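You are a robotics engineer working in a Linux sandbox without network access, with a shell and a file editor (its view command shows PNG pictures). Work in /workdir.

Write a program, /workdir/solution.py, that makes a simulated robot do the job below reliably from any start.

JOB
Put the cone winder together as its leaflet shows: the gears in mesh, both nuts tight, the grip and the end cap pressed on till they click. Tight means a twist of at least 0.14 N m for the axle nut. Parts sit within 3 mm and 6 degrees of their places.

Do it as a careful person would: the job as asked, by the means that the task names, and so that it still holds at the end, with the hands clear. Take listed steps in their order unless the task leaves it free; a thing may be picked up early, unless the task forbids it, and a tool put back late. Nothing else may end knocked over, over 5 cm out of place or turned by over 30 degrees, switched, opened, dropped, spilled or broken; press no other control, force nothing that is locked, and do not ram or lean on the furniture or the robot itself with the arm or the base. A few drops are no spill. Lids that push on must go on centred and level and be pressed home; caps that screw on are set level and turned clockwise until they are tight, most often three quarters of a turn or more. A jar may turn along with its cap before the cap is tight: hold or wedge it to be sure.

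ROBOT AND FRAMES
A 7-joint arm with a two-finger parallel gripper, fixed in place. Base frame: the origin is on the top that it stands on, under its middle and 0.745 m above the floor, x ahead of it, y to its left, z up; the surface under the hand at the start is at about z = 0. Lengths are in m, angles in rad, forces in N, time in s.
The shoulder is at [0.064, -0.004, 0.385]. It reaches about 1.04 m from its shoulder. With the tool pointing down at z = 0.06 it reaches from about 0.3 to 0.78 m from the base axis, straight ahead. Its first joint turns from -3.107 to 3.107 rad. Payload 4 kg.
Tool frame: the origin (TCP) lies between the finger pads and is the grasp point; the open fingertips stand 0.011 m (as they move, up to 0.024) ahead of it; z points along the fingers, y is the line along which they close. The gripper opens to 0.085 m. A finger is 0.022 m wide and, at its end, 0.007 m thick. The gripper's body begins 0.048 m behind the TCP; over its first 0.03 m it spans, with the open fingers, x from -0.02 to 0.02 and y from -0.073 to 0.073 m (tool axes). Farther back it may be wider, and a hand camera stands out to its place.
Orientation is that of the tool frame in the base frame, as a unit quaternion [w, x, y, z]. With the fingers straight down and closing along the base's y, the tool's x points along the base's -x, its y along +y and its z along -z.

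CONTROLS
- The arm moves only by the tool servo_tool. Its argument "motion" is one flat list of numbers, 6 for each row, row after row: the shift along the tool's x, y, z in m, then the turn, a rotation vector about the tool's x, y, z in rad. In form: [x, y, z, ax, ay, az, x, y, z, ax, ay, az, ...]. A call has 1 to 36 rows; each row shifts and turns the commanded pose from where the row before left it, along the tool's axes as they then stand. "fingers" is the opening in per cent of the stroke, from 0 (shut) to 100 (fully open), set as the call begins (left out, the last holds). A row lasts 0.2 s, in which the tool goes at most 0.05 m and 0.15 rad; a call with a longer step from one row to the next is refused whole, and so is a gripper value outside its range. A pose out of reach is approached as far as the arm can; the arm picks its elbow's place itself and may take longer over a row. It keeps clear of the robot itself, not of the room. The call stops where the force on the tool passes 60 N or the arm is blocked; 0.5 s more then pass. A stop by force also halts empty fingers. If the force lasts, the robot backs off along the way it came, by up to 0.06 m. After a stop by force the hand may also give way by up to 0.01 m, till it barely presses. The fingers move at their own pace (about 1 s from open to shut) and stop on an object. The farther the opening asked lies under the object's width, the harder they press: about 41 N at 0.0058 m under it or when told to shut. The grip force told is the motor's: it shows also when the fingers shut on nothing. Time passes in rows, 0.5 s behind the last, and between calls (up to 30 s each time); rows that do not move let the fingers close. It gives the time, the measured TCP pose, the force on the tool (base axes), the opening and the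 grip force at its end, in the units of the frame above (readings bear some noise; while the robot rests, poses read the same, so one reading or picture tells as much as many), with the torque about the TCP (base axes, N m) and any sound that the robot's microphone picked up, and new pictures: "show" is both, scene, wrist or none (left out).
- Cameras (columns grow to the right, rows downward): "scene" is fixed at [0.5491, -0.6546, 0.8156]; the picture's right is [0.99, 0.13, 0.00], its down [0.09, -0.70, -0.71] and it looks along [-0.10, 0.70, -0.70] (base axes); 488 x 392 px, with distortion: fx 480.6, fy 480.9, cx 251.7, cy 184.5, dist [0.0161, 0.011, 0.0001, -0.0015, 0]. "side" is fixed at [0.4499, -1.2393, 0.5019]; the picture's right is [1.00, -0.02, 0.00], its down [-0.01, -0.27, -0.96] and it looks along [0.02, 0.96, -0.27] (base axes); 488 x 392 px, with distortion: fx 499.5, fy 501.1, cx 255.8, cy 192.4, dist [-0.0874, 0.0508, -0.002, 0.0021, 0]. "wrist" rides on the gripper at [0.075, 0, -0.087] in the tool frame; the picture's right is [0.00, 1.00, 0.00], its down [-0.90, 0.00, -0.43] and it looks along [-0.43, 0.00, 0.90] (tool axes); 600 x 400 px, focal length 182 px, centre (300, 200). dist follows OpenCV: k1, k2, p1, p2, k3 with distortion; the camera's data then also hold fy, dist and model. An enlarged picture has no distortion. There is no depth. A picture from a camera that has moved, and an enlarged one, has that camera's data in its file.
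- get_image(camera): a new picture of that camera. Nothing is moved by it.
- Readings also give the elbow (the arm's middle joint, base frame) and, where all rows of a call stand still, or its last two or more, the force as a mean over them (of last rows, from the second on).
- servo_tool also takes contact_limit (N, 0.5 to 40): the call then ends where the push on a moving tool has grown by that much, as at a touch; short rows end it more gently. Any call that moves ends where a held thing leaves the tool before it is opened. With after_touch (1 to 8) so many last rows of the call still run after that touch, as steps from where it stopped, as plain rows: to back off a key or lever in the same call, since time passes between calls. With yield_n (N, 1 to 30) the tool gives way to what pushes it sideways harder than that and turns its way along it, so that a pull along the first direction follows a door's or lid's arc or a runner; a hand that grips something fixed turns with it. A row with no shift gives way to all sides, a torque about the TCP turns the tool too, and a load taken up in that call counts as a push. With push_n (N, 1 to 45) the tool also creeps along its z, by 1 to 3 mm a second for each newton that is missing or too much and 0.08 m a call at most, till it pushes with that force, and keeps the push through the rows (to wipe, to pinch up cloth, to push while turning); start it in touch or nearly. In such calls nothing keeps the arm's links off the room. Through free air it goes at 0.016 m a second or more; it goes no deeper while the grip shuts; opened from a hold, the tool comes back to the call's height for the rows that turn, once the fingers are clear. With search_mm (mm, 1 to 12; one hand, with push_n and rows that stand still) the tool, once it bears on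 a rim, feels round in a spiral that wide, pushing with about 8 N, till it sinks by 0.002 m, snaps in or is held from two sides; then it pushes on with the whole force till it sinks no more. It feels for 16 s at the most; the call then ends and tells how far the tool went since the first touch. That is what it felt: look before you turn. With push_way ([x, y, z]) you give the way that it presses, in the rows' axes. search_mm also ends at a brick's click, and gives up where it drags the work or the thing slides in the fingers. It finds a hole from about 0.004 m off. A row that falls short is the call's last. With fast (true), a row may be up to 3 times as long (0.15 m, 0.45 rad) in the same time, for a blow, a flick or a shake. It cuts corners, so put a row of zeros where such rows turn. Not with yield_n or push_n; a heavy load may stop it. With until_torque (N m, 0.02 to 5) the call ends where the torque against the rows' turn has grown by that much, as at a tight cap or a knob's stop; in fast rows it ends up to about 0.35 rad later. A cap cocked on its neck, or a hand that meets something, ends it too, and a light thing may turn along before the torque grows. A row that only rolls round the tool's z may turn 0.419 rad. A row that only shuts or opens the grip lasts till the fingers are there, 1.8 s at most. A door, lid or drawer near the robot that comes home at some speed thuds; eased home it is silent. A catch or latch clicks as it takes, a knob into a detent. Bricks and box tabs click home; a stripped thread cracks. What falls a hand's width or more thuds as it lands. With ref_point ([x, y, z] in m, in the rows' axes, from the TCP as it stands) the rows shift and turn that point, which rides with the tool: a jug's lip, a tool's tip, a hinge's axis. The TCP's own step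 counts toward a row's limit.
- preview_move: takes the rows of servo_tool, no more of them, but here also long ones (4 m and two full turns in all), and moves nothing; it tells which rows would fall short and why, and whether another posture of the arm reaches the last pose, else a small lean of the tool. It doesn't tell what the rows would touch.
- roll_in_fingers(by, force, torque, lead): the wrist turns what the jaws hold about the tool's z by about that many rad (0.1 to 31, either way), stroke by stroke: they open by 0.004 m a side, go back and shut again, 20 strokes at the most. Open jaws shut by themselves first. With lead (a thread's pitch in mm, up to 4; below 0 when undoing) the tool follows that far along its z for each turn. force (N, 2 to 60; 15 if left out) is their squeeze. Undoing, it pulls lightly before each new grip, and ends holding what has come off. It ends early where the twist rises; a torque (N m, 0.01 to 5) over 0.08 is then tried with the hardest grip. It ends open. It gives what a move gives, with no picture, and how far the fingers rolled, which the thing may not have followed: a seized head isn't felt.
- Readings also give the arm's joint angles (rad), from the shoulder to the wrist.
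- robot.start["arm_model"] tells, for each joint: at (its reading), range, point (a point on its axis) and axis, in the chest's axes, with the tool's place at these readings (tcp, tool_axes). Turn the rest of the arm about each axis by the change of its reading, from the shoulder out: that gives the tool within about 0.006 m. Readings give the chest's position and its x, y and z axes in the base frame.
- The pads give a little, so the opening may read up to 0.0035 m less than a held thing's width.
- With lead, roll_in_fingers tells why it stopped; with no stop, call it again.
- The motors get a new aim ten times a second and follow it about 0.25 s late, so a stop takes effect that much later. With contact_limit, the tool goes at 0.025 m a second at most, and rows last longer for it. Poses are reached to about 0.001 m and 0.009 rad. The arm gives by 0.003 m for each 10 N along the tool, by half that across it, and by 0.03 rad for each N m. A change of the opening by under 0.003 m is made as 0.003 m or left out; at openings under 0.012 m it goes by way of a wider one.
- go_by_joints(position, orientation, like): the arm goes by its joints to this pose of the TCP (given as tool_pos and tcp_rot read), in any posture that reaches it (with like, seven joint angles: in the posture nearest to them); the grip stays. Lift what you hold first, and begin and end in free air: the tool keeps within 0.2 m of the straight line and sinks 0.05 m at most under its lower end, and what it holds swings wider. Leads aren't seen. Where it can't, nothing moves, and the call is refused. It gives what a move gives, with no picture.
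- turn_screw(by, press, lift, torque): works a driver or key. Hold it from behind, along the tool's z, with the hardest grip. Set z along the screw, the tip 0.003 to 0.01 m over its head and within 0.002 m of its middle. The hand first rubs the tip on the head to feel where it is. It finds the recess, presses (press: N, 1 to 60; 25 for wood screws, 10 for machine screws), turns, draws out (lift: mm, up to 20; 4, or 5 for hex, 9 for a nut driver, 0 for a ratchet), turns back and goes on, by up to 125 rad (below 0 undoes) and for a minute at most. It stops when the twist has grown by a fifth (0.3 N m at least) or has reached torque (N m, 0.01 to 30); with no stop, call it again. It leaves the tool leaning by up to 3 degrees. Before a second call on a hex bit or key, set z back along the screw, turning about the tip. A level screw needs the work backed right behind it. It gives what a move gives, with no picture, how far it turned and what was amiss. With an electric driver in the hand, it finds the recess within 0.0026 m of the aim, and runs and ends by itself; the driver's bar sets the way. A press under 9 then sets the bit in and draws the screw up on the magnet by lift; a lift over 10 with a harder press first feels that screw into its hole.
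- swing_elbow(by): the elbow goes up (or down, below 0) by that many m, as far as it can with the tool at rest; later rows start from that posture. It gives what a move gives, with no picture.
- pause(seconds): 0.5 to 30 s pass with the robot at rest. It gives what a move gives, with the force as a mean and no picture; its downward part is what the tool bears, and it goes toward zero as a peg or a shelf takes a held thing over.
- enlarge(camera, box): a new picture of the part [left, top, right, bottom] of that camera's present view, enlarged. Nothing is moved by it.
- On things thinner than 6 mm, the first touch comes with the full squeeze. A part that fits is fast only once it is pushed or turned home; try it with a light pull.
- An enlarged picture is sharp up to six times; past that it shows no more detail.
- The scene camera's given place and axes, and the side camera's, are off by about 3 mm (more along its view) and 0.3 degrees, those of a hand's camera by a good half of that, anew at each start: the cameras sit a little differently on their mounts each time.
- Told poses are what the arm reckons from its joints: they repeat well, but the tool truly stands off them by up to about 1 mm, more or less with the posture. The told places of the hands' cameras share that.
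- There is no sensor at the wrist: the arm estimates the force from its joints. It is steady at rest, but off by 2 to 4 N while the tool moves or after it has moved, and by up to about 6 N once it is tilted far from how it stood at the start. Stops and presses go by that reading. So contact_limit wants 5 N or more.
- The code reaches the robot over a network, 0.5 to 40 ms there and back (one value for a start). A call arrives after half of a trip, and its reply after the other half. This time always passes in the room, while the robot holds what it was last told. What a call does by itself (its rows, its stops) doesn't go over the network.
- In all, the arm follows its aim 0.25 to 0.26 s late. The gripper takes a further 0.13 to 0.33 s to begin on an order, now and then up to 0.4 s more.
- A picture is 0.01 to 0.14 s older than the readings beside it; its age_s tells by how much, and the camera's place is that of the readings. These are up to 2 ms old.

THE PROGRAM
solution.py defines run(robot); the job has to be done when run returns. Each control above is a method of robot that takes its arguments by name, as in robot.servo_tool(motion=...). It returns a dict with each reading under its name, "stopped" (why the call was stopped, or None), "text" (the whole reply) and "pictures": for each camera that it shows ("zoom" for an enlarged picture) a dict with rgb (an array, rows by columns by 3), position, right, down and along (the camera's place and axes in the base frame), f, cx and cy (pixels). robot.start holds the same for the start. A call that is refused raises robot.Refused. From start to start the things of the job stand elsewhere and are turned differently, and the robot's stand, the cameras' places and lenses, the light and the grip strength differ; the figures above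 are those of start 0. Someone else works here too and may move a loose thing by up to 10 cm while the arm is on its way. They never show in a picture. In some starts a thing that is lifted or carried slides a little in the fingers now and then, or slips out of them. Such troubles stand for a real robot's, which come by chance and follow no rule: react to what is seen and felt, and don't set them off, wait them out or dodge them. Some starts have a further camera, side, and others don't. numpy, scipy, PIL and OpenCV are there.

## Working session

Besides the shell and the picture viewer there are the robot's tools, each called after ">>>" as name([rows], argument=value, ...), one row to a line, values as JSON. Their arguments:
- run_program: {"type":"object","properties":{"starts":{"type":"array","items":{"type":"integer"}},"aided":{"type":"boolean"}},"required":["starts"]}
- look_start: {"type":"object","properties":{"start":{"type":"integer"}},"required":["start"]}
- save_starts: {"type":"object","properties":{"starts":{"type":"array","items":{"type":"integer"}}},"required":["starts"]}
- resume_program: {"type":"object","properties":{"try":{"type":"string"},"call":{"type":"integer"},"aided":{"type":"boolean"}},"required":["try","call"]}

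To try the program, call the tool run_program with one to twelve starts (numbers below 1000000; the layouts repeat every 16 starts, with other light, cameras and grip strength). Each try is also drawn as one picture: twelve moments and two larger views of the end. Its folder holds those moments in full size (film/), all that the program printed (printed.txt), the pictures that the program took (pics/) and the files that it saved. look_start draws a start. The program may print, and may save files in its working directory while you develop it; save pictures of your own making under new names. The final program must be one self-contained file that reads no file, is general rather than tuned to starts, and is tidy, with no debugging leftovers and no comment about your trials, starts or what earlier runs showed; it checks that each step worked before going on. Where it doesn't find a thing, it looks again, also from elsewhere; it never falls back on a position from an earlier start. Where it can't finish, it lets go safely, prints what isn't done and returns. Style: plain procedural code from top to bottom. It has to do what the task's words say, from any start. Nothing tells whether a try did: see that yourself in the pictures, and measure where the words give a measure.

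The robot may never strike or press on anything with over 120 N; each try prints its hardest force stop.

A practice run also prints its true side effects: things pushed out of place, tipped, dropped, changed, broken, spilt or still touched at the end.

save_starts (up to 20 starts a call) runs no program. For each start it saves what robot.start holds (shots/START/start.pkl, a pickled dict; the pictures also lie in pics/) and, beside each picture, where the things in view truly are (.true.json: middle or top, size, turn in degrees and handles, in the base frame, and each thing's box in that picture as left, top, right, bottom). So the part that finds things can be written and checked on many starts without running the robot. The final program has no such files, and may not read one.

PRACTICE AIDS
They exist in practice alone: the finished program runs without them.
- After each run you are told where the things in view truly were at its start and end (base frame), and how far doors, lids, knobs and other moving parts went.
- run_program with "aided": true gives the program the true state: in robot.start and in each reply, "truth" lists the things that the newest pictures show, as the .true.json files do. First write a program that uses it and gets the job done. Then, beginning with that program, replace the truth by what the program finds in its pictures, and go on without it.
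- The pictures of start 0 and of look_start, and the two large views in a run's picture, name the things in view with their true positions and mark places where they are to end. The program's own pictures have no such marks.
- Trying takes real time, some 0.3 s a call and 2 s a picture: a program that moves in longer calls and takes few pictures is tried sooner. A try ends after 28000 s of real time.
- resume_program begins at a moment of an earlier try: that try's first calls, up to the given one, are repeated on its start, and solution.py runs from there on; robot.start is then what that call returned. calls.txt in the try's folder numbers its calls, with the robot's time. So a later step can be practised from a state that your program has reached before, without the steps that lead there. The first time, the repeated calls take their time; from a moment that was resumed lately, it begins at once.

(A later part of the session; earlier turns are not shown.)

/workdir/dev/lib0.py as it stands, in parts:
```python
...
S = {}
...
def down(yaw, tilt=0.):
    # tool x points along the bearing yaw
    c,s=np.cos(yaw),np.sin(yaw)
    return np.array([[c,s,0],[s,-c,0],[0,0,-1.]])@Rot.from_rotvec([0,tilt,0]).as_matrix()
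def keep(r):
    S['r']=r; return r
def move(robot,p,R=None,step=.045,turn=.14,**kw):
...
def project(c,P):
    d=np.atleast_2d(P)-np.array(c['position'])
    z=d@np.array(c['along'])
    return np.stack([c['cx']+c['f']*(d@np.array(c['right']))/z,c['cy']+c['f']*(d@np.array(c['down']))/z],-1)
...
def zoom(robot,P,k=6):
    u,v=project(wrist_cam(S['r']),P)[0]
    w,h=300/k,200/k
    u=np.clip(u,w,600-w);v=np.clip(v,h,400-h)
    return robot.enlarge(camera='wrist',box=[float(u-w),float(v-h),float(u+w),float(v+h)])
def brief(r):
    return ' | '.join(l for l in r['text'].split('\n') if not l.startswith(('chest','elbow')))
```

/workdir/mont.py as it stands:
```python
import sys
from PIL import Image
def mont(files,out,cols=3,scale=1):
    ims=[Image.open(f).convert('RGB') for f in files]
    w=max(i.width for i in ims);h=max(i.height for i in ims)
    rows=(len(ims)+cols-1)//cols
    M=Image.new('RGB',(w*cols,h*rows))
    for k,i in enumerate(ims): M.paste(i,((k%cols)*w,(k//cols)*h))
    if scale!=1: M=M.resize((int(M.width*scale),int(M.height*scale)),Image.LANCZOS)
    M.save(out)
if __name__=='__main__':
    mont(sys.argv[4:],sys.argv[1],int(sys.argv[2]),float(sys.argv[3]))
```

View /workdir/pics/a.png

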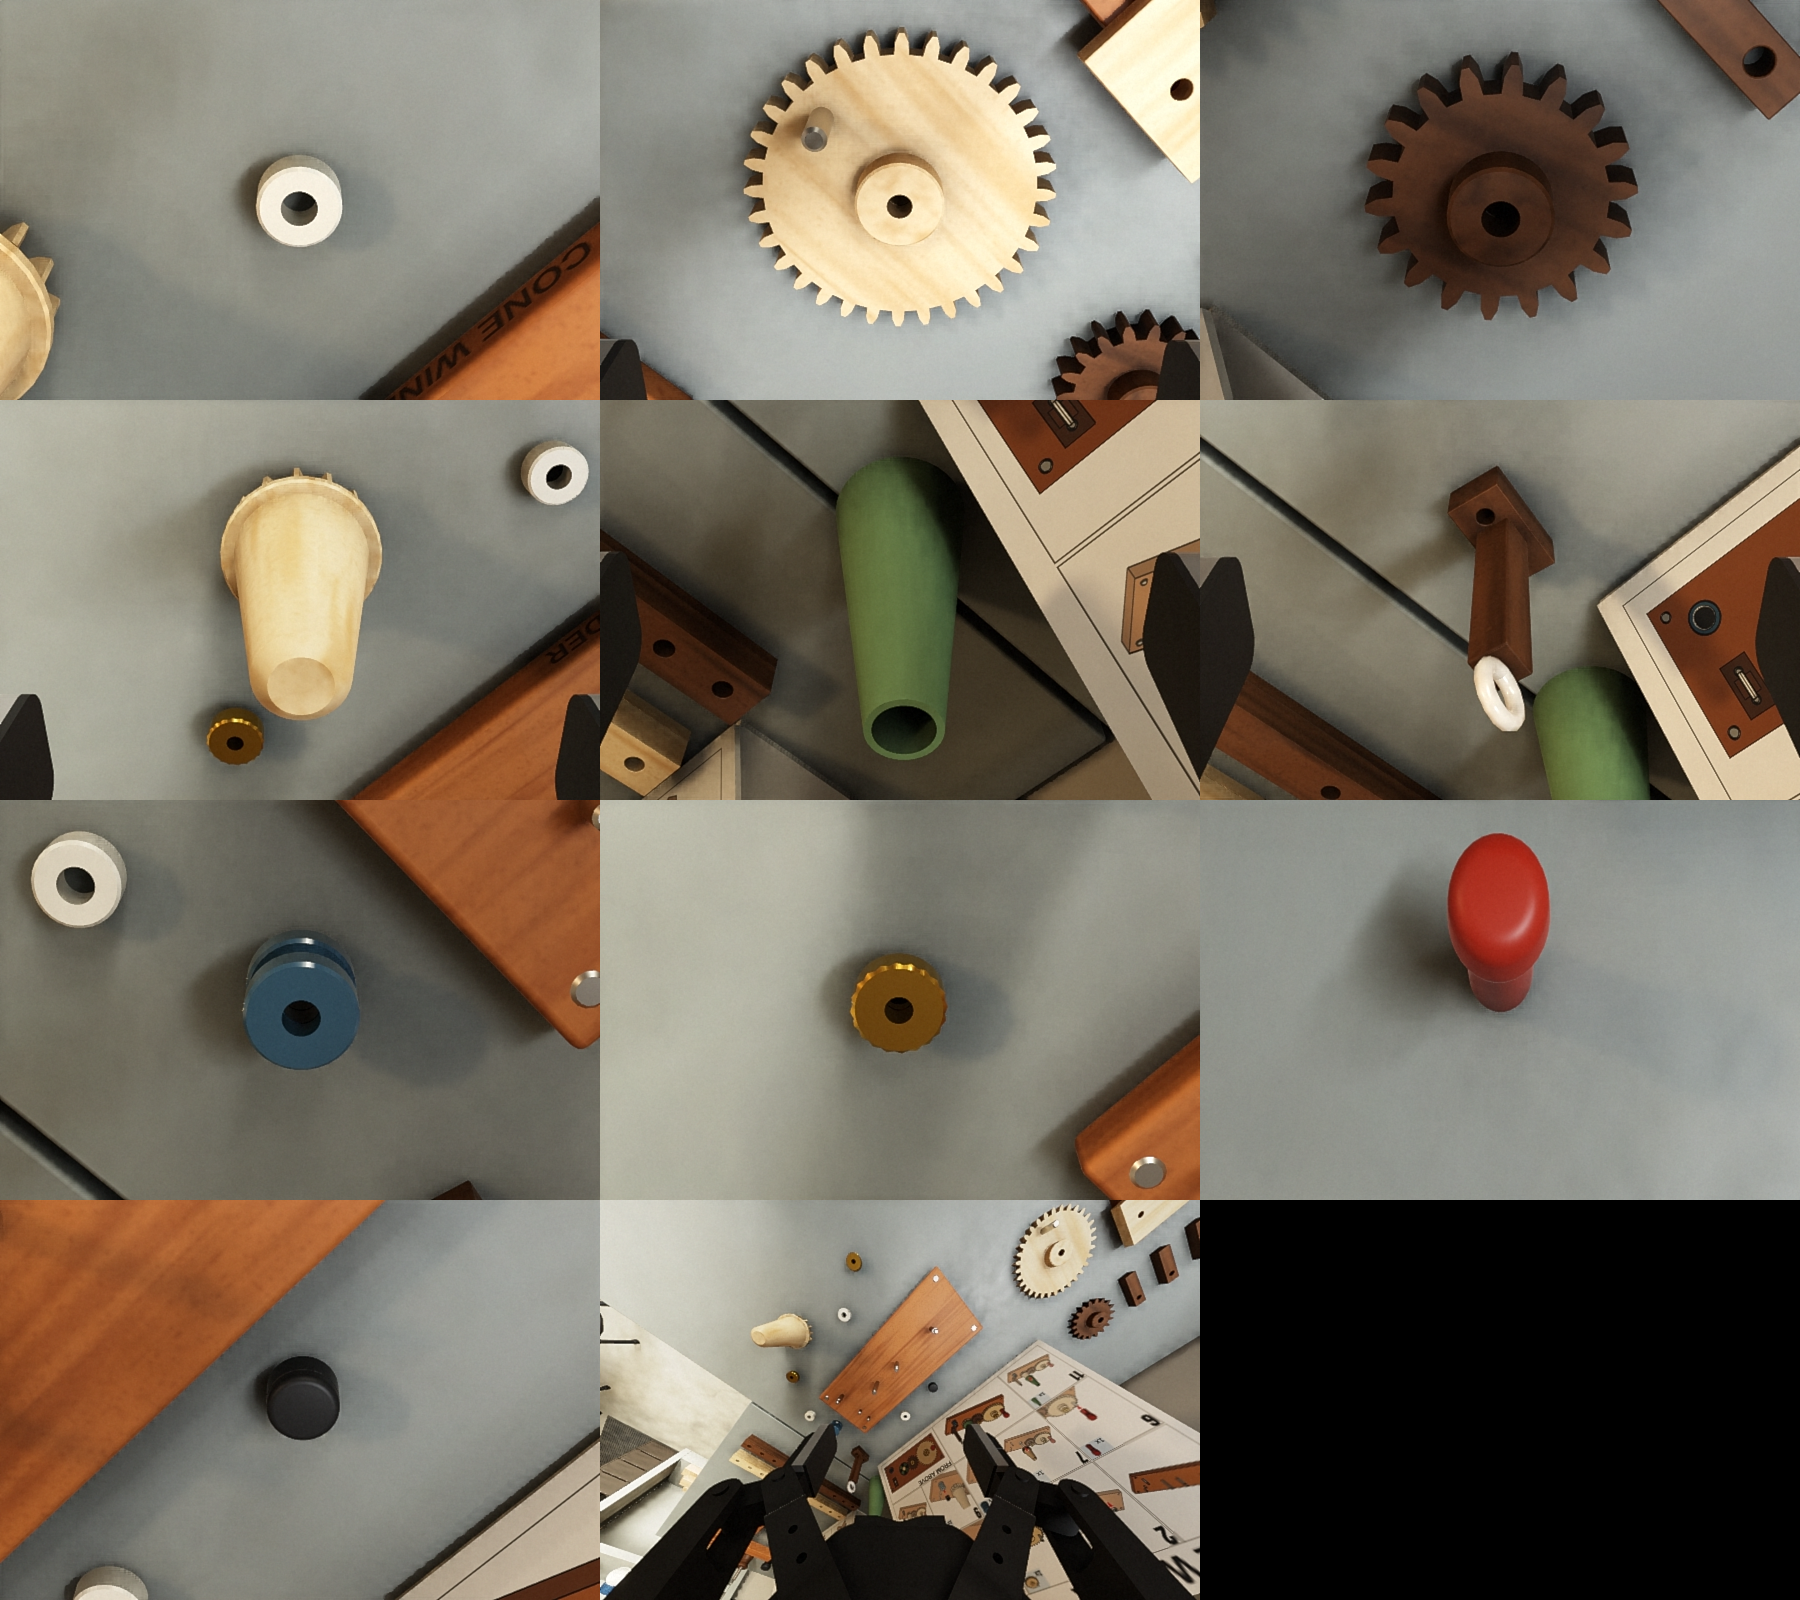

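```bash
cd /workdir; cat > dev/e2.py <<'EOF'
def run(robot):
    keep(robot.start)
    def pos(r): return np.round(r['tool_pos'],4), r['tcp_rot'], r['wrist_force'], r['clock']
    r=move(robot,[.45,0,.25],down(np.pi)); print(pos(r))
    for i in range(3): print(' pause',pos(keep(robot.pause(seconds=.5))))
    for i in range(3): print(' zero',pos(keep(robot.servo_tool(motion=[0]*6))))
    r=move(robot,[.36,-.09,.16],down(np.pi)); print(pos(r))
    for i in range(2): print(' pause',pos(keep(robot.pause(seconds=.5))))
    for i in range(2): print(' zero',pos(keep(robot.servo_tool(motion=[0]*6))))
    for d in [.0002,.0002,.0002,.0002,-.0002,-.0002,-.0002,-.0002,.001,-.001]:
        print(' step',d,pos(keep(robot.servo_tool(motion=[d,0,0,0,0,0]))))
    for d in [.0002,.0002,.0002,.0002,-.0002,-.0002,-.0002,-.0002,.001,-.001]:
        print(' stepy',d,pos(keep(robot.servo_tool(motion=[0,d,0,0,0,0]))))
    for i in range(3):
        r=move(robot,[.40,-.02,.16],down(np.pi)); print('again',pos(r))
    print(robot.preview_move(motion=[.2,-.03,.12,0,0,0])['text'])
    print(robot.preview_move(motion=[-.45,-.03,.12,0,0,0]))
    print(robot.preview_move(motion=[0,0,0,0,0,3.]))
    for f in [100,60,30,20,10,0,100]:
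        r=keep(robot.servo_tool(motion=[0]*6,fingers=f,show='wrist')); print(f,r['finger_gap'],r['gripper_force'],r['clock'])
    for P in [(.415,.045,.04),(.47,-.012,.04),(.505,-.05,.04),(.53,-.11,.03),(.565,-.07,.03)]:
        move(robot,np.array(P)+[-.06,0,.06],down(np.pi)); robot.pause(seconds=.5)
        zoom(robot,P,4)
EOF
cat dev/lib0.py dev/e2.py > solution.py
```

```text
(no output)
```

>>> run_program(starts=[0])

```text
start 0: the program ran to its end; ended at 48 s after 60 calls; force stops 0; side effects: none; picture: runs/005_start0/film.png
truly, at the start (base frame, m): white spacer collar middle [0.38, -0.091, 0.005], turned -36.0 degrees; white spacer collar middle [0.572, 0.012, 0.005], turned -102.0 degrees; white spacer collar middle [0.574, -0.189, 0.005], turned 50.0 degrees; large crank gear middle [0.302, 0.223, 0.018], turned 44.0 degrees; dark idler gear middle [0.387, 0.317, 0.012], turned 64.0 degrees; geared spindle middle [0.406, -0.177, 0.05], turned 29.0 degrees; empty green card cone middle [0.777, -0.055, 0.055], turned -144.0 degrees; yarn guide middle [0.678, -0.093, 0.053], turned 123.0 degrees; blue tension roller middle [0.6, -0.139, 0.012], turned -106.0 degrees; axle nut middle [0.486, -0.202, 0.007], turned -87.0 degrees; axle nut middle [0.31, -0.067, 0.007], turned -91.0 degrees; red crank grip middle [0.174, -0.056, 0.024], turned -151.0 degrees; black end cap middle [0.508, 0.064, 0.007], turned -5.0 degrees; shaft lever middle [0.344, 0.363, 0.006], turned -45.0 degrees; shaft lever middle [0.313, 0.394, 0.006], turned -45.0 degrees; shaft lever middle [0.282, 0.425, 0.006], turned -45.0 degrees
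truly, at the end (base frame, m): white spacer collar middle [0.38, -0.091, 0.005], turned -36.0 degrees; white spacer collar middle [0.572, 0.012, 0.005], turned -102.0 degrees; white spacer collar middle [0.574, -0.189, 0.005], turned 50.0 degrees; large crank gear middle [0.302, 0.223, 0.018], turned 44.0 degrees; dark idler gear middle [0.387, 0.317, 0.012], turned 64.0 degrees; geared spindle middle [0.406, -0.177, 0.05], turned 29.0 degrees; empty green card cone middle [0.777, -0.055, 0.055], turned -144.0 degrees; yarn guide middle [0.678, -0.093, 0.053], turned 123.0 degrees; blue tension roller middle [0.6, -0.139, 0.012], turned -106.0 degrees; axle nut middle [0.486, -0.202, 0.007], turned -87.0 degrees; axle nut middle [0.31, -0.067, 0.007], turned -91.0 degrees; red crank grip middle [0.174, -0.056, 0.024], turned -151.0 degrees; black end cap middle [0.508, 0.064, 0.007], turned -5.0 degrees; cone winder leaflet middle [0.635, 0.162, 0.133], turned -45.0 degrees; dark swift arm middle [0.746, -0.23, 0.01], turned 45.0 degrees; pale swift arm middle [0.789, -0.272, 0.01], turned 45.0 degrees
 0.3598, -0.0896,  0.1599]), [0.0, 0.0, 1.0, 0.0], [0.7, -1.1, -1.3], 18.2)
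 step 0.001 (array([ 0.359 , -0.0897,  0.1596]), [0.0, 0.0, 1.0, 0.0], [2.3, -0.7, -1.5], 18.9)
 step -0.001 (array([ 0.3604, -0.0897,  0.1598]), [0.0, 0.0, 1.0, 0.0], [2.1, -1.2, -2.3], 19.6)
 stepy 0.0002 (array([ 0.3604, -0.0897,  0.1597]), [0.0, 0.0, 1.0, 0.0], [2.1, -1.4, -2.3], 20.4)
 stepy 0.0002 (array([ 0.3604, -0.0898,  0.1598]), [0.0, 0.0, 1.0, 0.0], [2.0, -1.4, -2.3], 21.1)
 stepy 0.0002 (array([ 0.3602, -0.0886,  0.1597]), [0.0, 0.0, 1.0, 0.0], [2.1, -2.2, -2.2], 21.8)
 stepy 0.0002 (array([ 0.3603, -0.0887,  0.1598]), [0.0, 0.0, 1.0, 0.0], [2.1, -2.2, -2.2], 22.5)
 stepy -0.0002 (array([ 0.3603, -0.0887,  0.1597]), [0.0, 0.0, 1.0, 0.0], [2.1, -2.2, -2.2], 23.2)
 stepy -0.0002 (array([ 0.3603, -0.0887,  0.1598]), [0.0, 0.0, 1.0, 0.0], [2.2, -2.2, -2.2], 24.0)
 stepy -0.0002 (array([ 0.3605, -0.0896,  0.1598]), [0.0, 0.0, 1.0, 0.0], [0.5, -2.1, -3.1], 24.7)
 stepy -0.0002 (array([ 0.3605, -0.0895,  0.1598]), [0.0, 0.0, 1.0, 0.0], [0.7, -2.0, -3.0], 25.4)
 stepy 0.001 (array([ 0.3602, -0.0884,  0.1598]), [0.0, 0.0, 1.0, 0.0], [1.6, -2.6, -2.1], 26.1)
 stepy -0.001 (array([ 0.3604, -0.0898,  0.1599]), [0.0, 0.0, 1.0, 0.0], [1.0, -1.6, -2.7], 26.8)
again (array([ 0.3997, -0.0196,  0.1598]), [-0.001, 0.0, 1.0, -0.002], [0.5, -2.5, -0.4], 27.8)
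again (array([ 0.4004, -0.0199,  0.1607]), [0.0, 0.0, 1.0, 0.0], [2.8, -1.9, -1.6], 28.5)
again (array([ 0.3994, -0.0199,  0.1597]), [0.0, 0.0, 1.0, 0.0], [2.5, -1.3, -2.3], 29.2)
would fall short: row 1 (row 1: joint 4 at its end (1 is at the shoulder); short by 0.117 m and 0.0 rad; no clear posture reaches the last pose from here; it does with the tool turned by [-0.367, 0.367, 0.0] rad about the base axes)
{'stopped': None, 'text': 'would fall short: row 1 (row 1: joint 7 at its end (1 is at the shoulder); short by 0.066 m and 0.0 rad; no clear posture reaches the last pose from here; it does with the tool turned by [0.0, -0.524, 0.0] rad about the base axes)', 'would fall short': 'row 1 (row 1: joint 7 at its end (1 is at the shoulder); short by 0.066 m and 0.0 rad; no clear posture reaches the last pose from here; it does with the tool turned by [0.0, -0.524, 0.0] rad about the base axes)', 'pictures': {}}
{'stopped': None, 'text': 'every row is in reach', 'every row is in reach': '', 'pictures': {}}
100 0.0851 0.1 29.9
60 0.0511 0.0 31.3
30 0.0252 0.1 32.6
20 0.017 0.1 33.8
10 0.0085 0.1 34.9
0 0.0 33.3 36.0
100 0.0851 0.0 37.9
```

```bash
cd /workdir; head -22 runs/005_start0/printed.txt; python3 mont.py pics/a.png 3 1 runs/005_start0/pics/*_zoom.png $(ls runs/005_start0/pics/*_wrist.png | sed -n '2p;4p;5p;7p')
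```

```text
(array([ 0.45  , -0.0008,  0.2495]), [0.0, 0.0, 1.0, 0.001], [0.9, -2.2, -3.4], 2.3)
 pause (array([ 4.499e-01, -4.000e-04,  2.497e-01]), [0.0, 0.0, 1.0, 0.0], [0.9, -2.2, -3.4], 3.3)
 pause (array([ 4.499e-01, -3.000e-04,  2.496e-01]), [0.0, 0.0, 1.0, 0.0], [1.0, -2.1, -3.5], 4.3)
 pause (array([ 4.499e-01, -3.000e-04,  2.497e-01]), [0.0, 0.0, 1.0, 0.0], [1.1, -2.2, -3.4], 5.3)
 zero (array([ 4.499e-01, -3.000e-04,  2.497e-01]), [0.0, 0.0, 1.0, 0.0], [0.9, -2.1, -3.4], 6.1)
 zero (array([ 4.499e-01, -3.000e-04,  2.497e-01]), [0.0, 0.0, 1.0, 0.0], [0.9, -2.2, -3.5], 6.8)
 zero (array([ 4.499e-01, -3.000e-04,  2.497e-01]), [0.0, 0.0, 1.0, 0.0], [0.9, -2.2, -3.6], 7.5)
(array([ 0.3599, -0.0895,  0.16  ]), [0.0, 0.0, 1.0, 0.001], [2.3, -2.3, -1.2], 9.0)
 pause (array([ 0.3598, -0.0896,  0.1599]), [0.0, 0.0, 1.0, 0.0], [1.7, -2.2, -1.7], 10.0)
 pause (array([ 0.3598, -0.0895,  0.1599]), [0.0, 0.0, 1.0, 0.0], [1.7, -2.2, -1.7], 11.0)
 zero (array([ 0.3598, -0.0896,  0.1599]), [0.0, 0.0, 1.0, 0.0], [1.7, -2.2, -1.7], 11.7)
 zero (array([ 0.3598, -0.0896,  0.1599]), [0.0, 0.0, 1.0, 0.0], [1.8, -2.2, -1.7], 12.4)
 step 0.0002 (array([ 0.3599, -0.0895,  0.1599]), [0.0, 0.0, 1.0, 0.0], [0.7, -1.0, -1.3], 13.2)
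 step 0.0002 (array([ 0.3598, -0.0895,  0.1598]), [0.0, 0.0, 1.0, 0.0], [0.7, -1.0, -1.3], 13.9)
 step 0.0002 (array([ 0.3598, -0.0896,  0.1599]), [0.0, 0.0, 1.0, 0.0], [0.7, -1.0, -1.4], 14.6)
 step 0.0002 (array([ 0.3598, -0.0896,  0.1599]), [0.0, 0.0, 1.0, 0.0], [0.6, -0.9, -1.3], 15.3)
 step -0.0002 (array([ 0.3598, -0.0896,  0.1599]), [0.0, 0.0, 1.0, 0.0], [0.7, -1.0, -1.2], 16.0)
 step -0.0002 (array([ 0.3598, -0.0896,  0.1599]), [0.0, 0.0, 1.0, 0.0], [0.7, -1.0, -1.4], 16.8)
 step -0.0002 (array([ 0.3598, -0.0896,  0.1599]), [0.0, 0.0, 1.0, 0.0], [0.7, -1.0, -1.4], 17.5)
 step -0.0002 (array([ 0.3598, -0.0896,  0.1599]), [0.0, 0.0, 1.0, 0.0], [0.7, -1.1, -1.3], 18.2)
 step 0.001 (array([ 0.359 , -0.0897,  0.1596]), [0.0, 0.0, 1.0, 0.0], [2.3, -0.7, -1.5], 18.9)
 step -0.001 (array([ 0.3604, -0.0897,  0.1598]), [0.0, 0.0, 1.0, 0.0], [2.1, -1.2, -2.3], 19.6)
```

View /workdir/pics/a.png

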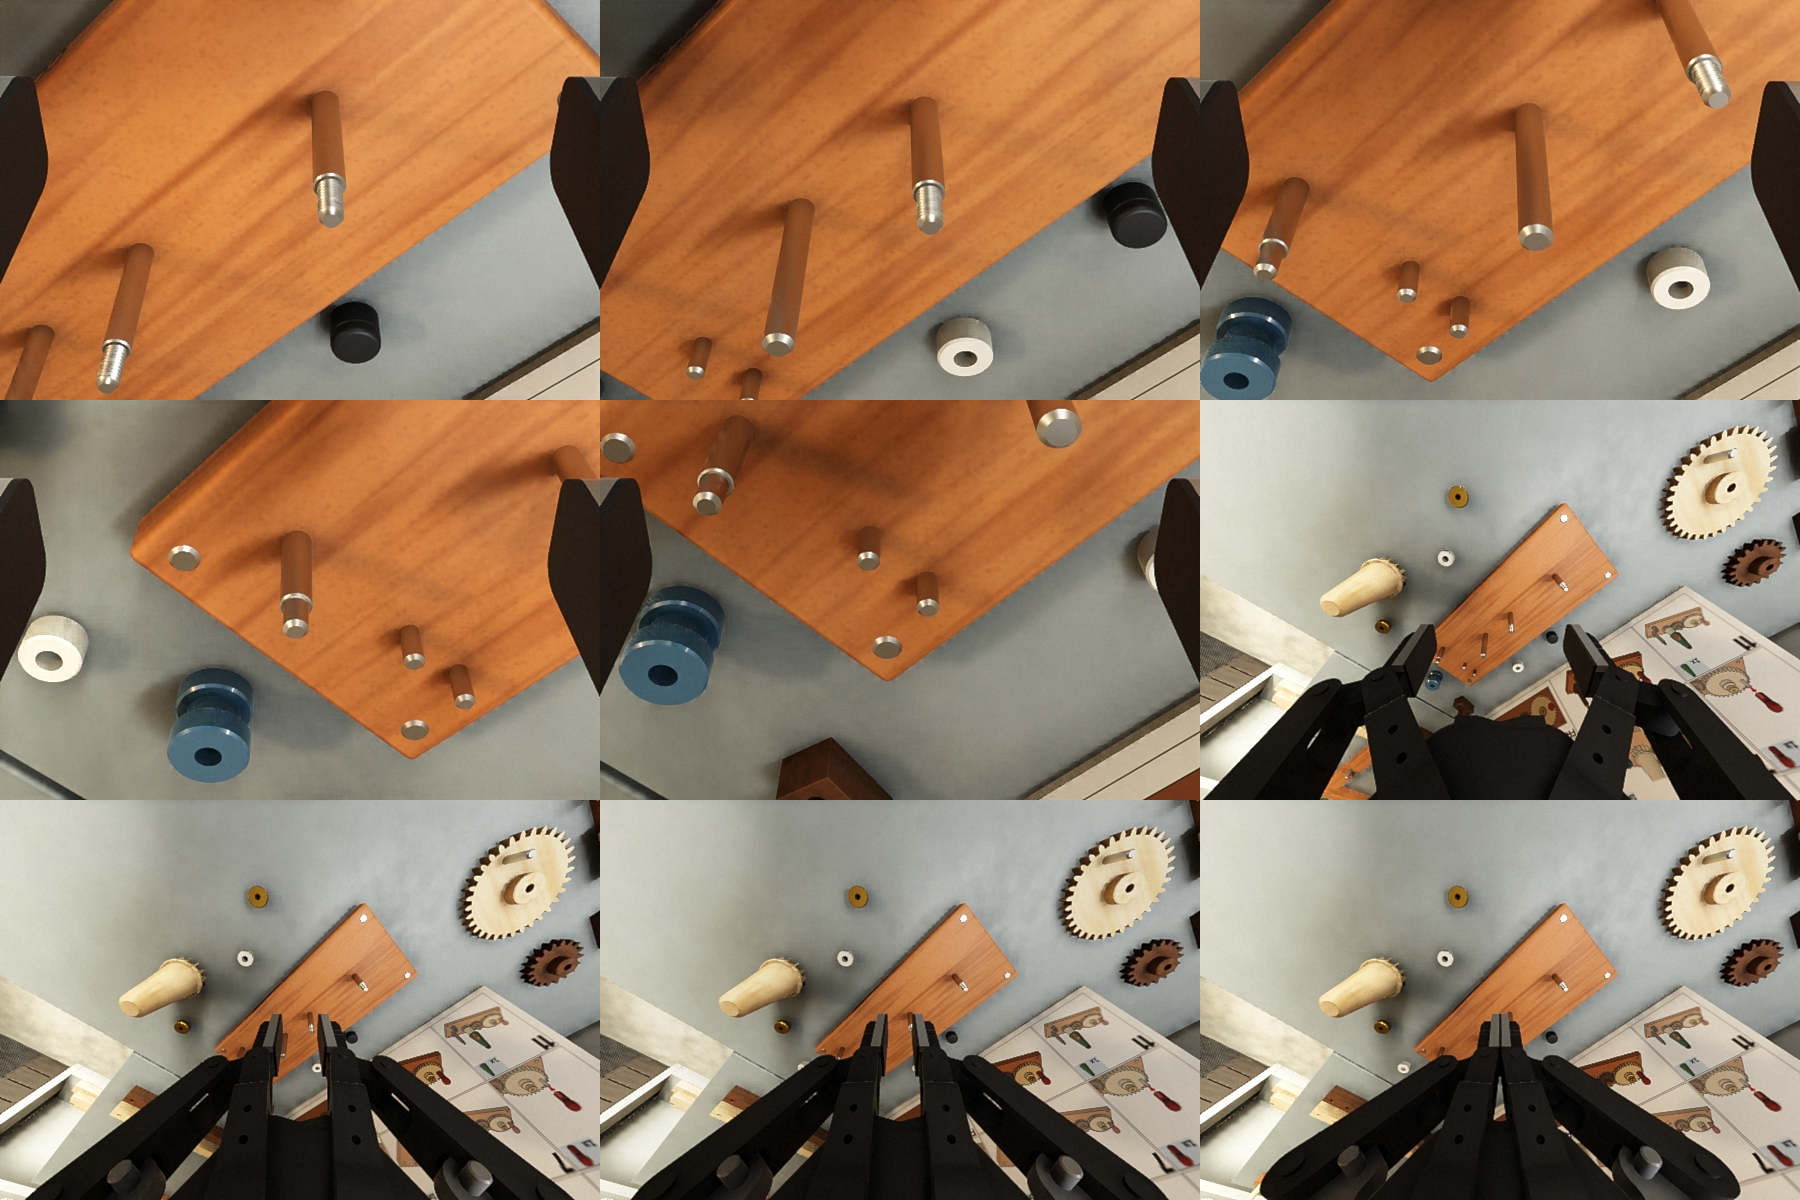

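```bash
cd /workdir; cat >> dev/lib0.py <<'EOF'
def fk(q):
    m=S['model']; R=np.eye(3); t=np.zeros(3); P=[];A=[]
    for qi,q0,pt,ax in zip(q,m['at'],m['point'],m['axis']):
        pt=np.array(pt);ax=np.array(ax)/np.linalg.norm(ax)
        P.append(R@pt+t);A.append(R@ax)
        Ri=Rot.from_rotvec(ax*(qi-q0)).as_matrix()
        t=t+R@(pt-Ri@pt); R=R@Ri
    return R@m['tcp']+t+S['chest'], R@np.array(m['tool_axes']).T, np.array(P)+S['chest'], np.array(A)
def init(robot):
    keep(robot.start); S['model']=robot.start['arm_model']; S['chest']=np.array(robot.start['chest position'])
def quat(R):
    x,y,z,w=Rot.from_matrix(R).as_quat(); return [float(w),float(x),float(y),float(z)]
def wrap(a): return (a+np.pi)%(2*np.pi)-np.pi
def joints_to(robot,p,R):
    b=np.arctan2(p[1],p[0]); y=np.arctan2(R[0,1],-R[1,1])
    like=[b,.6,0,1.7,0,.8,float(np.clip(wrap(y-b),-3,3))]
    return keep(robot.go_by_joints(position=[float(v) for v in p],orientation=quat(R),like=[float(v) for v in like]))
EOF
cat > dev/e3.py <<'EOF'
def run(robot):
    init(robot)
    T={}
    for t in robot.start['truth']: T.setdefault(t['name'],np.array(t['centre']))
    print(np.round(fk([0]*7)[2],4),np.round(fk([0]*7)[3],3),np.round(fk([0]*7)[0],4),np.round(fk([0]*7)[1],3))
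    D=[]
    def shot(tag,P,k):
        z=zoom(robot,P,k)['pictures']['zoom']; D.append((tag,z,{k:v for k,v in S['r'].items() if k not in('pictures','truth')}))
    C=np.array([.465,-.005,.02]); u=np.array([.68,-.73,0]); v=np.array([.73,.68,0])
    for yaw in [-2.4,-1.2,0.,1.2,2.4]:
        for a in [-.08,.08]:
            c=C+a*u
            p=c-.045*np.array([np.cos(yaw),np.sin(yaw),0]); p[2]=.15
            if a<0: r=joints_to(robot,p+[0,0,.03],down(yaw)); print(brief(r))
            move(robot,p,down(yaw)); keep(robot.pause(seconds=.5))
            if a<0:
                shot('board',C-.085*u,3); shot('board',C-.02*u,4)
            else:
                shot('board',C+.115*u,3.5); shot('board',C+.04*u,4)
    for n in ['white spacer collar','large crank gear','dark idler gear','geared spindle','empty green card cone','yarn guide','blue tension roller','axle nut','black end cap']:
        P=T[n]
        far=np.hypot(*P[:2])>.65
        for yaw,off,tilt,zz in [(-2.6,0,0,.15),(-2.6,.19,-.5,.15),(-1.4,.19,-.5,.15)]:
            if far: yaw-=.2
            if P[2]<.03 and n not in('blue tension roller',): zz=.13
            e=np.array([np.cos(yaw),np.sin(yaw),0])
            R=down(yaw,tilt)
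            cam=P+off*e
            p=cam-R@[.074,0,-.087]; p[2]=zz
            if off==0 and far: p+=.1*e
            try: joints_to(robot,p+[0,0,.04],R)
            except robot.Refused as ex: print(n,'refused',ex); continue
            r=move(robot,p,R); keep(robot.pause(seconds=.5))
            shot(n,P,6 if P[2]<.015 else 3.5)
        c=robot.start['pictures']['side']; uu,vv=project(c,P)[0]
        D.append((n,robot.enlarge(camera='side',box=[uu-40,vv-32,uu+40,vv+32])['pictures']['zoom'],None))
    pickle.dump(D,open('data.pkl','wb'))
    joints_to(robot,[.45,-.1,.2],down(-2.4))
    rng=np.random.default_rng(0)
    for k in range(6):
        p=np.array([.45,-.1,.2])+rng.uniform(-.03,.03,3)
        s=''
        for i in range(6):
            r=move(robot,p,down(-2.4)); s+=str(np.round((r['tool_pos']-p)*1e3,1))
        print(s)
    print('descending')
    for k in range(6):
        p=np.array([.45,-.1,.2])+rng.uniform(-.03,.03,3)
        s=''
        for i in range(6):
            p[2]-=.004
            r=move(robot,p,down(-2.4)); s+=str(np.round((r['tool_pos']-p)*1e3,1))
        print(s)
EOF
cat dev/lib0.py dev/e3.py > solution.py
```

```text
(no output)
```

>>> run_program(starts=[0], aided=true)

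```text
start 0: the program ran to its end; ended at 303 s after 229 calls; force stops 0; side effects: none; picture: runs/006_start0/film.png
truly, at the start (base frame, m): white spacer collar middle [0.38, -0.091, 0.005], turned -36.0 degrees; white spacer collar middle [0.572, 0.012, 0.005], turned -102.0 degrees; white spacer collar middle [0.574, -0.189, 0.005], turned 50.0 degrees; large crank gear middle [0.302, 0.223, 0.018], turned 44.0 degrees; dark idler gear middle [0.387, 0.317, 0.012], turned 64.0 degrees; geared spindle middle [0.406, -0.177, 0.05], turned 29.0 degrees; empty green card cone middle [0.777, -0.055, 0.055], turned -144.0 degrees; yarn guide middle [0.678, -0.093, 0.053], turned 123.0 degrees; blue tension roller middle [0.6, -0.139, 0.012], turned -106.0 degrees; axle nut middle [0.486, -0.202, 0.007], turned -87.0 degrees; axle nut middle [0.31, -0.067, 0.007], turned -91.0 degrees; red crank grip middle [0.174, -0.056, 0.024], turned -151.0 degrees; black end cap middle [0.508, 0.064, 0.007], turned -5.0 degrees; shaft lever middle [0.344, 0.363, 0.006], turned -45.0 degrees; shaft lever middle [0.313, 0.394, 0.006], turned -45.0 degrees; shaft lever middle [0.282, 0.425, 0.006], turned -45.0 degrees
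truly, at the end (base frame, m): white spacer collar middle [0.38, -0.091, 0.005], turned -36.0 degrees; white spacer collar middle [0.572, 0.012, 0.005], turned -102.0 degrees; white spacer collar middle [0.574, -0.189, 0.005], turned 50.0 degrees; large crank gear middle [0.302, 0.223, 0.018], turned 44.0 degrees; dark idler gear middle [0.387, 0.317, 0.012], turned 64.0 degrees; geared spindle middle [0.406, -0.177, 0.05], turned 29.0 degrees; empty green card cone middle [0.777, -0.055, 0.055], turned -144.0 degrees; yarn guide middle [0.678, -0.093, 0.053], turned 123.0 degrees; blue tension roller middle [0.6, -0.139, 0.012], turned -106.0 degrees; axle nut middle [0.486, -0.202, 0.007], turned -87.0 degrees; axle nut middle [0.31, -0.067, 0.007], turned -91.0 degrees; red crank grip middle [0.174, -0.056, 0.024], turned -151.0 degrees; black end cap middle [0.508, 0.064, 0.007], turned -5.0 degrees; cone winder leaflet middle [0.635, 0.163, 0.133], turned -48.0 degrees; dark swift arm middle [0.746, -0.23, 0.01], turned 45.0 degrees; pale swift arm middle [0.789, -0.272, 0.01], turned 45.0 degrees
2, 0.001] | wrist_force: [1.4, -3.0, -0.1] | moment: [0.45, 0.26, 0.01] | finger_gap: 0.0851 | gripper_force: 0.1 | joint angles: [0.267, 0.531, 0.079, 2.004, -0.073, 0.609, -2.536]
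clock: 21.5 | tool_pos: [0.3942, 0.0951, 0.1801] | tcp_rot: [-0.002, 0.824, -0.566, 0.0] | wrist_force: [3.3, -3.7, -3.3] | moment: [0.44, 0.37, 0.19] | finger_gap: 0.0851 | gripper_force: 0.0 | joint angles: [0.18, 0.469, -0.122, 2.147, 0.105, 0.527, -1.581]
clock: 30.3 | tool_pos: [0.3652, 0.0539, 0.18] | tcp_rot: [-0.001, 1.0, -0.002, 0.0] | wrist_force: [1.0, -0.6, -0.2] | moment: [-0.11, 0.12, 0.13] | finger_gap: 0.0851 | gripper_force: 0.0 | joint angles: [-0.059, 0.435, -0.293, 2.255, 0.262, 0.482, -0.443]
clock: 37.9 | tool_pos: [0.394, 0.0116, 0.1797] | tcp_rot: [0.0, 0.826, 0.564, 0.001] | wrist_force: [2.1, -2.5, -3.8] | moment: [0.42, 0.25, -0.03] | finger_gap: 0.0851 | gripper_force: 0.0 | joint angles: [-0.34, 0.504, -0.49, 2.178, 0.447, 0.553, 0.712]
clock: 47.3 | tool_pos: [0.4441, 0.0236, 0.1801] | tcp_rot: [0.0, 0.364, 0.931, 0.001] | wrist_force: [2.8, -3.5, -0.6] | moment: [0.52, 0.35, 0.07] | finger_gap: 0.0851 | gripper_force: 0.0 | joint angles: [-0.178, 0.548, -0.326, 2.021, 0.291, 0.616, 2.054]
large crank gear refused it found no way there; nothing moved
empty green card cone refused it found no way there; nothing moved
[ 0.1 -0.4 -0.4][-0.   0.7  1.3][ 0.5 -0.3 -0.5][-0.5 -0.2 -0.6][0.6 0.1 0.5][-0.3  0.   0.1]
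[-0.1  0.3  0.3][ 0.2 -0.2 -0.2][ 0.4 -0.3 -0.4][-0.8  0.5  0.5][ 0.5 -0.3 -0.5][ 0.3 -0.3 -0.6]
[-0.6  0.   0.4][-0.1  0.2  0.7][ 0.1  0.  -0.2][ 0.2  0.1 -0.2][ 0.4 -0.1 -0.2][-0.9  0.   0.4]
[-0.1  0.3 -0.4][-0.  -0.5  0.4][-0.2 -0.5  0.3][ 0.9  0.6 -0.5][-0.1 -0.6  0.2][ 0.1 -0.1 -0.4]
[-0.5 -0.2  1. ][ 0.4  0.6 -0.7][0.4 0.4 0.1][-0.7 -0.2  0.1][ 0.5 -0.1  0.1][ 0.1 -0.2 -0.3]
[-0.7  0.   0.1][0.3 0.5 0.2][-0.3 -0.4 -0.1][ 0.7 -0.4 -0.1][ 0.4  0.5 -0.4][-0.9 -0.1  0.7]
descending
[-0.1 -0.4 -0.4][ 0.2 -0.1  0.4][ 0.2  0.7 -0.2][-0.5 -0.7 -0.6][0.5 0.6 0.5][-0.4 -0.5  0.2]
[ 0.   0.8 -0.1][0.1 0.5 0.5][-0.4 -0.8 -1. ][-0.1  0.7 -0.1][ 0.2 -0.2  0.2][-0.2 -0.   0.8]
[ 0.2  0.1 -0.1][-0.6 -0.3 -0.1][ 0.8  0.1 -0.6][-0.5 -0.3  0.4][ 0.1  0.9 -0.3][ 0.2 -0.7  0.5]
[ 0.1  0.3 -0.1][-0.1  0.5 -0.5][ 0.2 -0.6  0.4][-0.9  0.2  0.1][ 0.3 -0.  -0.2][ 0.3 -0.1 -0. ]
[-0.1  0.4 -0. ][ 0.2  0.5 -0.9][-0.3 -0.7  0.7][0.3 0.3 0.3][ 0.4  0.3 -0.1][-1.  -0.9 -0.2]
[0.7 0.5 0.2][-0.3 -0.  -0. ][ 0.2 -0.2  0.4][-0.4  0.1 -0.3][-0.4 -0.  -0.2][ 0.5  0.2 -0.2]
```

```bash
cd /workdir; head -32 runs/006_start0/printed.txt | cut -c1-200 | head -22; python3 - <<'EOF'
import pickle,numpy as np,cv2
from PIL import Image
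D=pickle.load(open('runs/006_start0/data.pkl','rb'))
def sheet(ims,out,cols,sc=1):
    h=max(i.shape[0] for i in ims);w=max(i.shape[1] for i in ims)
    M=np.zeros((h*((len(ims)+cols-1)//cols),w*cols,3),np.uint8)
    for k,i in enumerate(ims): M[(k//cols)*h:(k//cols)*h+i.shape[0],(k%cols)*w:(k%cols)*w+i.shape[1]]=i
    Image.fromarray(cv2.resize(M,None,fx=sc,fy=sc,interpolation=cv2.INTER_AREA)).save(out)
sheet([d[1]['rgb'] for d in D if d[0]=='board'],'pics/a.png',4,.7)
sheet([d[1]['rgb'][:,100:500] if d[2] else d[1]['rgb'][:,44:444] for d in D if d[0]!='board'],'pics/b.png',7,.7)
print([(i,d[0]) for i,d in enumerate(D)][20:])
EOF
```

```text
[[ 5.9900e-02  0.0000e+00  2.5650e-01]
 [ 5.9800e-02 -5.4000e-03  3.8480e-01]
 [ 5.9900e-02 -1.1800e-02  5.9520e-01]
 [ 5.9900e-02 -5.4000e-03  8.0560e-01]
 [ 6.0000e-02  1.0000e-03  1.0141e+00]
 [ 5.9900e-02  1.2000e-03  1.1199e+00]
 [ 5.9900e-02  1.4000e-03  1.2874e+00]] [[ 0.  0.  1.]
 [-0.  1.  0.]
 [-0.  0. -1.]
 [ 0.  1. -0.]
 [-0. -0. -1.]
 [ 0.  1. -0.]
 [ 0. -0. -1.]] [6.0000e-02 1.3000e-03 1.4294e+00] [[-1. -0. -0.]
 [ 0. -1.  0.]
 [-0.  0.  1.]]
clock: 14.6 | tool_pos: [0.4441, 0.0837, 0.1799] | tcp_rot: [0.001, -0.363, 0.932, 0.001] | wrist_force: [1.4, -3.0, -0.1] | moment: [0.45, 0.26, 0.01] | finger_gap: 0.0851 | gripper_force: 0.1 | join
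clock: 21.5 | tool_pos: [0.3942, 0.0951, 0.1801] | tcp_rot: [-0.002, 0.824, -0.566, 0.0] | wrist_force: [3.3, -3.7, -3.3] | moment: [0.44, 0.37, 0.19] | finger_gap: 0.0851 | gripper_force: 0.0 | joint
clock: 30.3 | tool_pos: [0.3652, 0.0539, 0.18] | tcp_rot: [-0.001, 1.0, -0.002, 0.0] | wrist_force: [1.0, -0.6, -0.2] | moment: [-0.11, 0.12, 0.13] | finger_gap: 0.0851 | gripper_force: 0.0 | joint an
clock: 37.9 | tool_pos: [0.394, 0.0116, 0.1797] | tcp_rot: [0.0, 0.826, 0.564, 0.001] | wrist_force: [2.1, -2.5, -3.8] | moment: [0.42, 0.25, -0.03] | finger_gap: 0.0851 | gripper_force: 0.0 | joint a
clock: 47.3 | tool_pos: [0.4441, 0.0236, 0.1801] | tcp_rot: [0.0, 0.364, 0.931, 0.001] | wrist_force: [2.8, -3.5, -0.6] | moment: [0.52, 0.35, 0.07] | finger_gap: 0.0851 | gripper_force: 0.0 | joint a
large crank gear refused it found no way there; nothing moved
empty green card cone refused it found no way there; nothing moved
[(20, 'white spacer collar'), (21, 'white spacer collar'), (22, 'white spacer collar'), (23, 'white spacer collar'), (24, 'large crank gear'), (25, 'large crank gear'), (26, 'large crank gear'), (27, 'dark idler gear'), (28, 'dark idler gear'), (29, 'dark idler gear'), (30, 'dark idler gear'), (31, 'geared spindle'), (32, 'geared spindle'), (33, 'geared spindle'), (34, 'geared spindle'), (35, 'empty green card cone'), (36, 'empty green card cone'), (37, 'empty green card cone'), (38, 'yarn guide'), (39, 'yarn guide'), (40, 'yarn guide'), (41, 'yarn guide'), (42, 'blue tension roller'), (43, 'blue tension roller'), (44, 'blue tension roller'), (45, 'blue tension roller'), (46, 'axle nut'), (47, 'axle nut'), (48, 'axle nut'), (49, 'axle nut'), (50, 'black end cap'), (51, 'black end cap'), (52, 'black end cap'), (53, 'black end cap')]
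```

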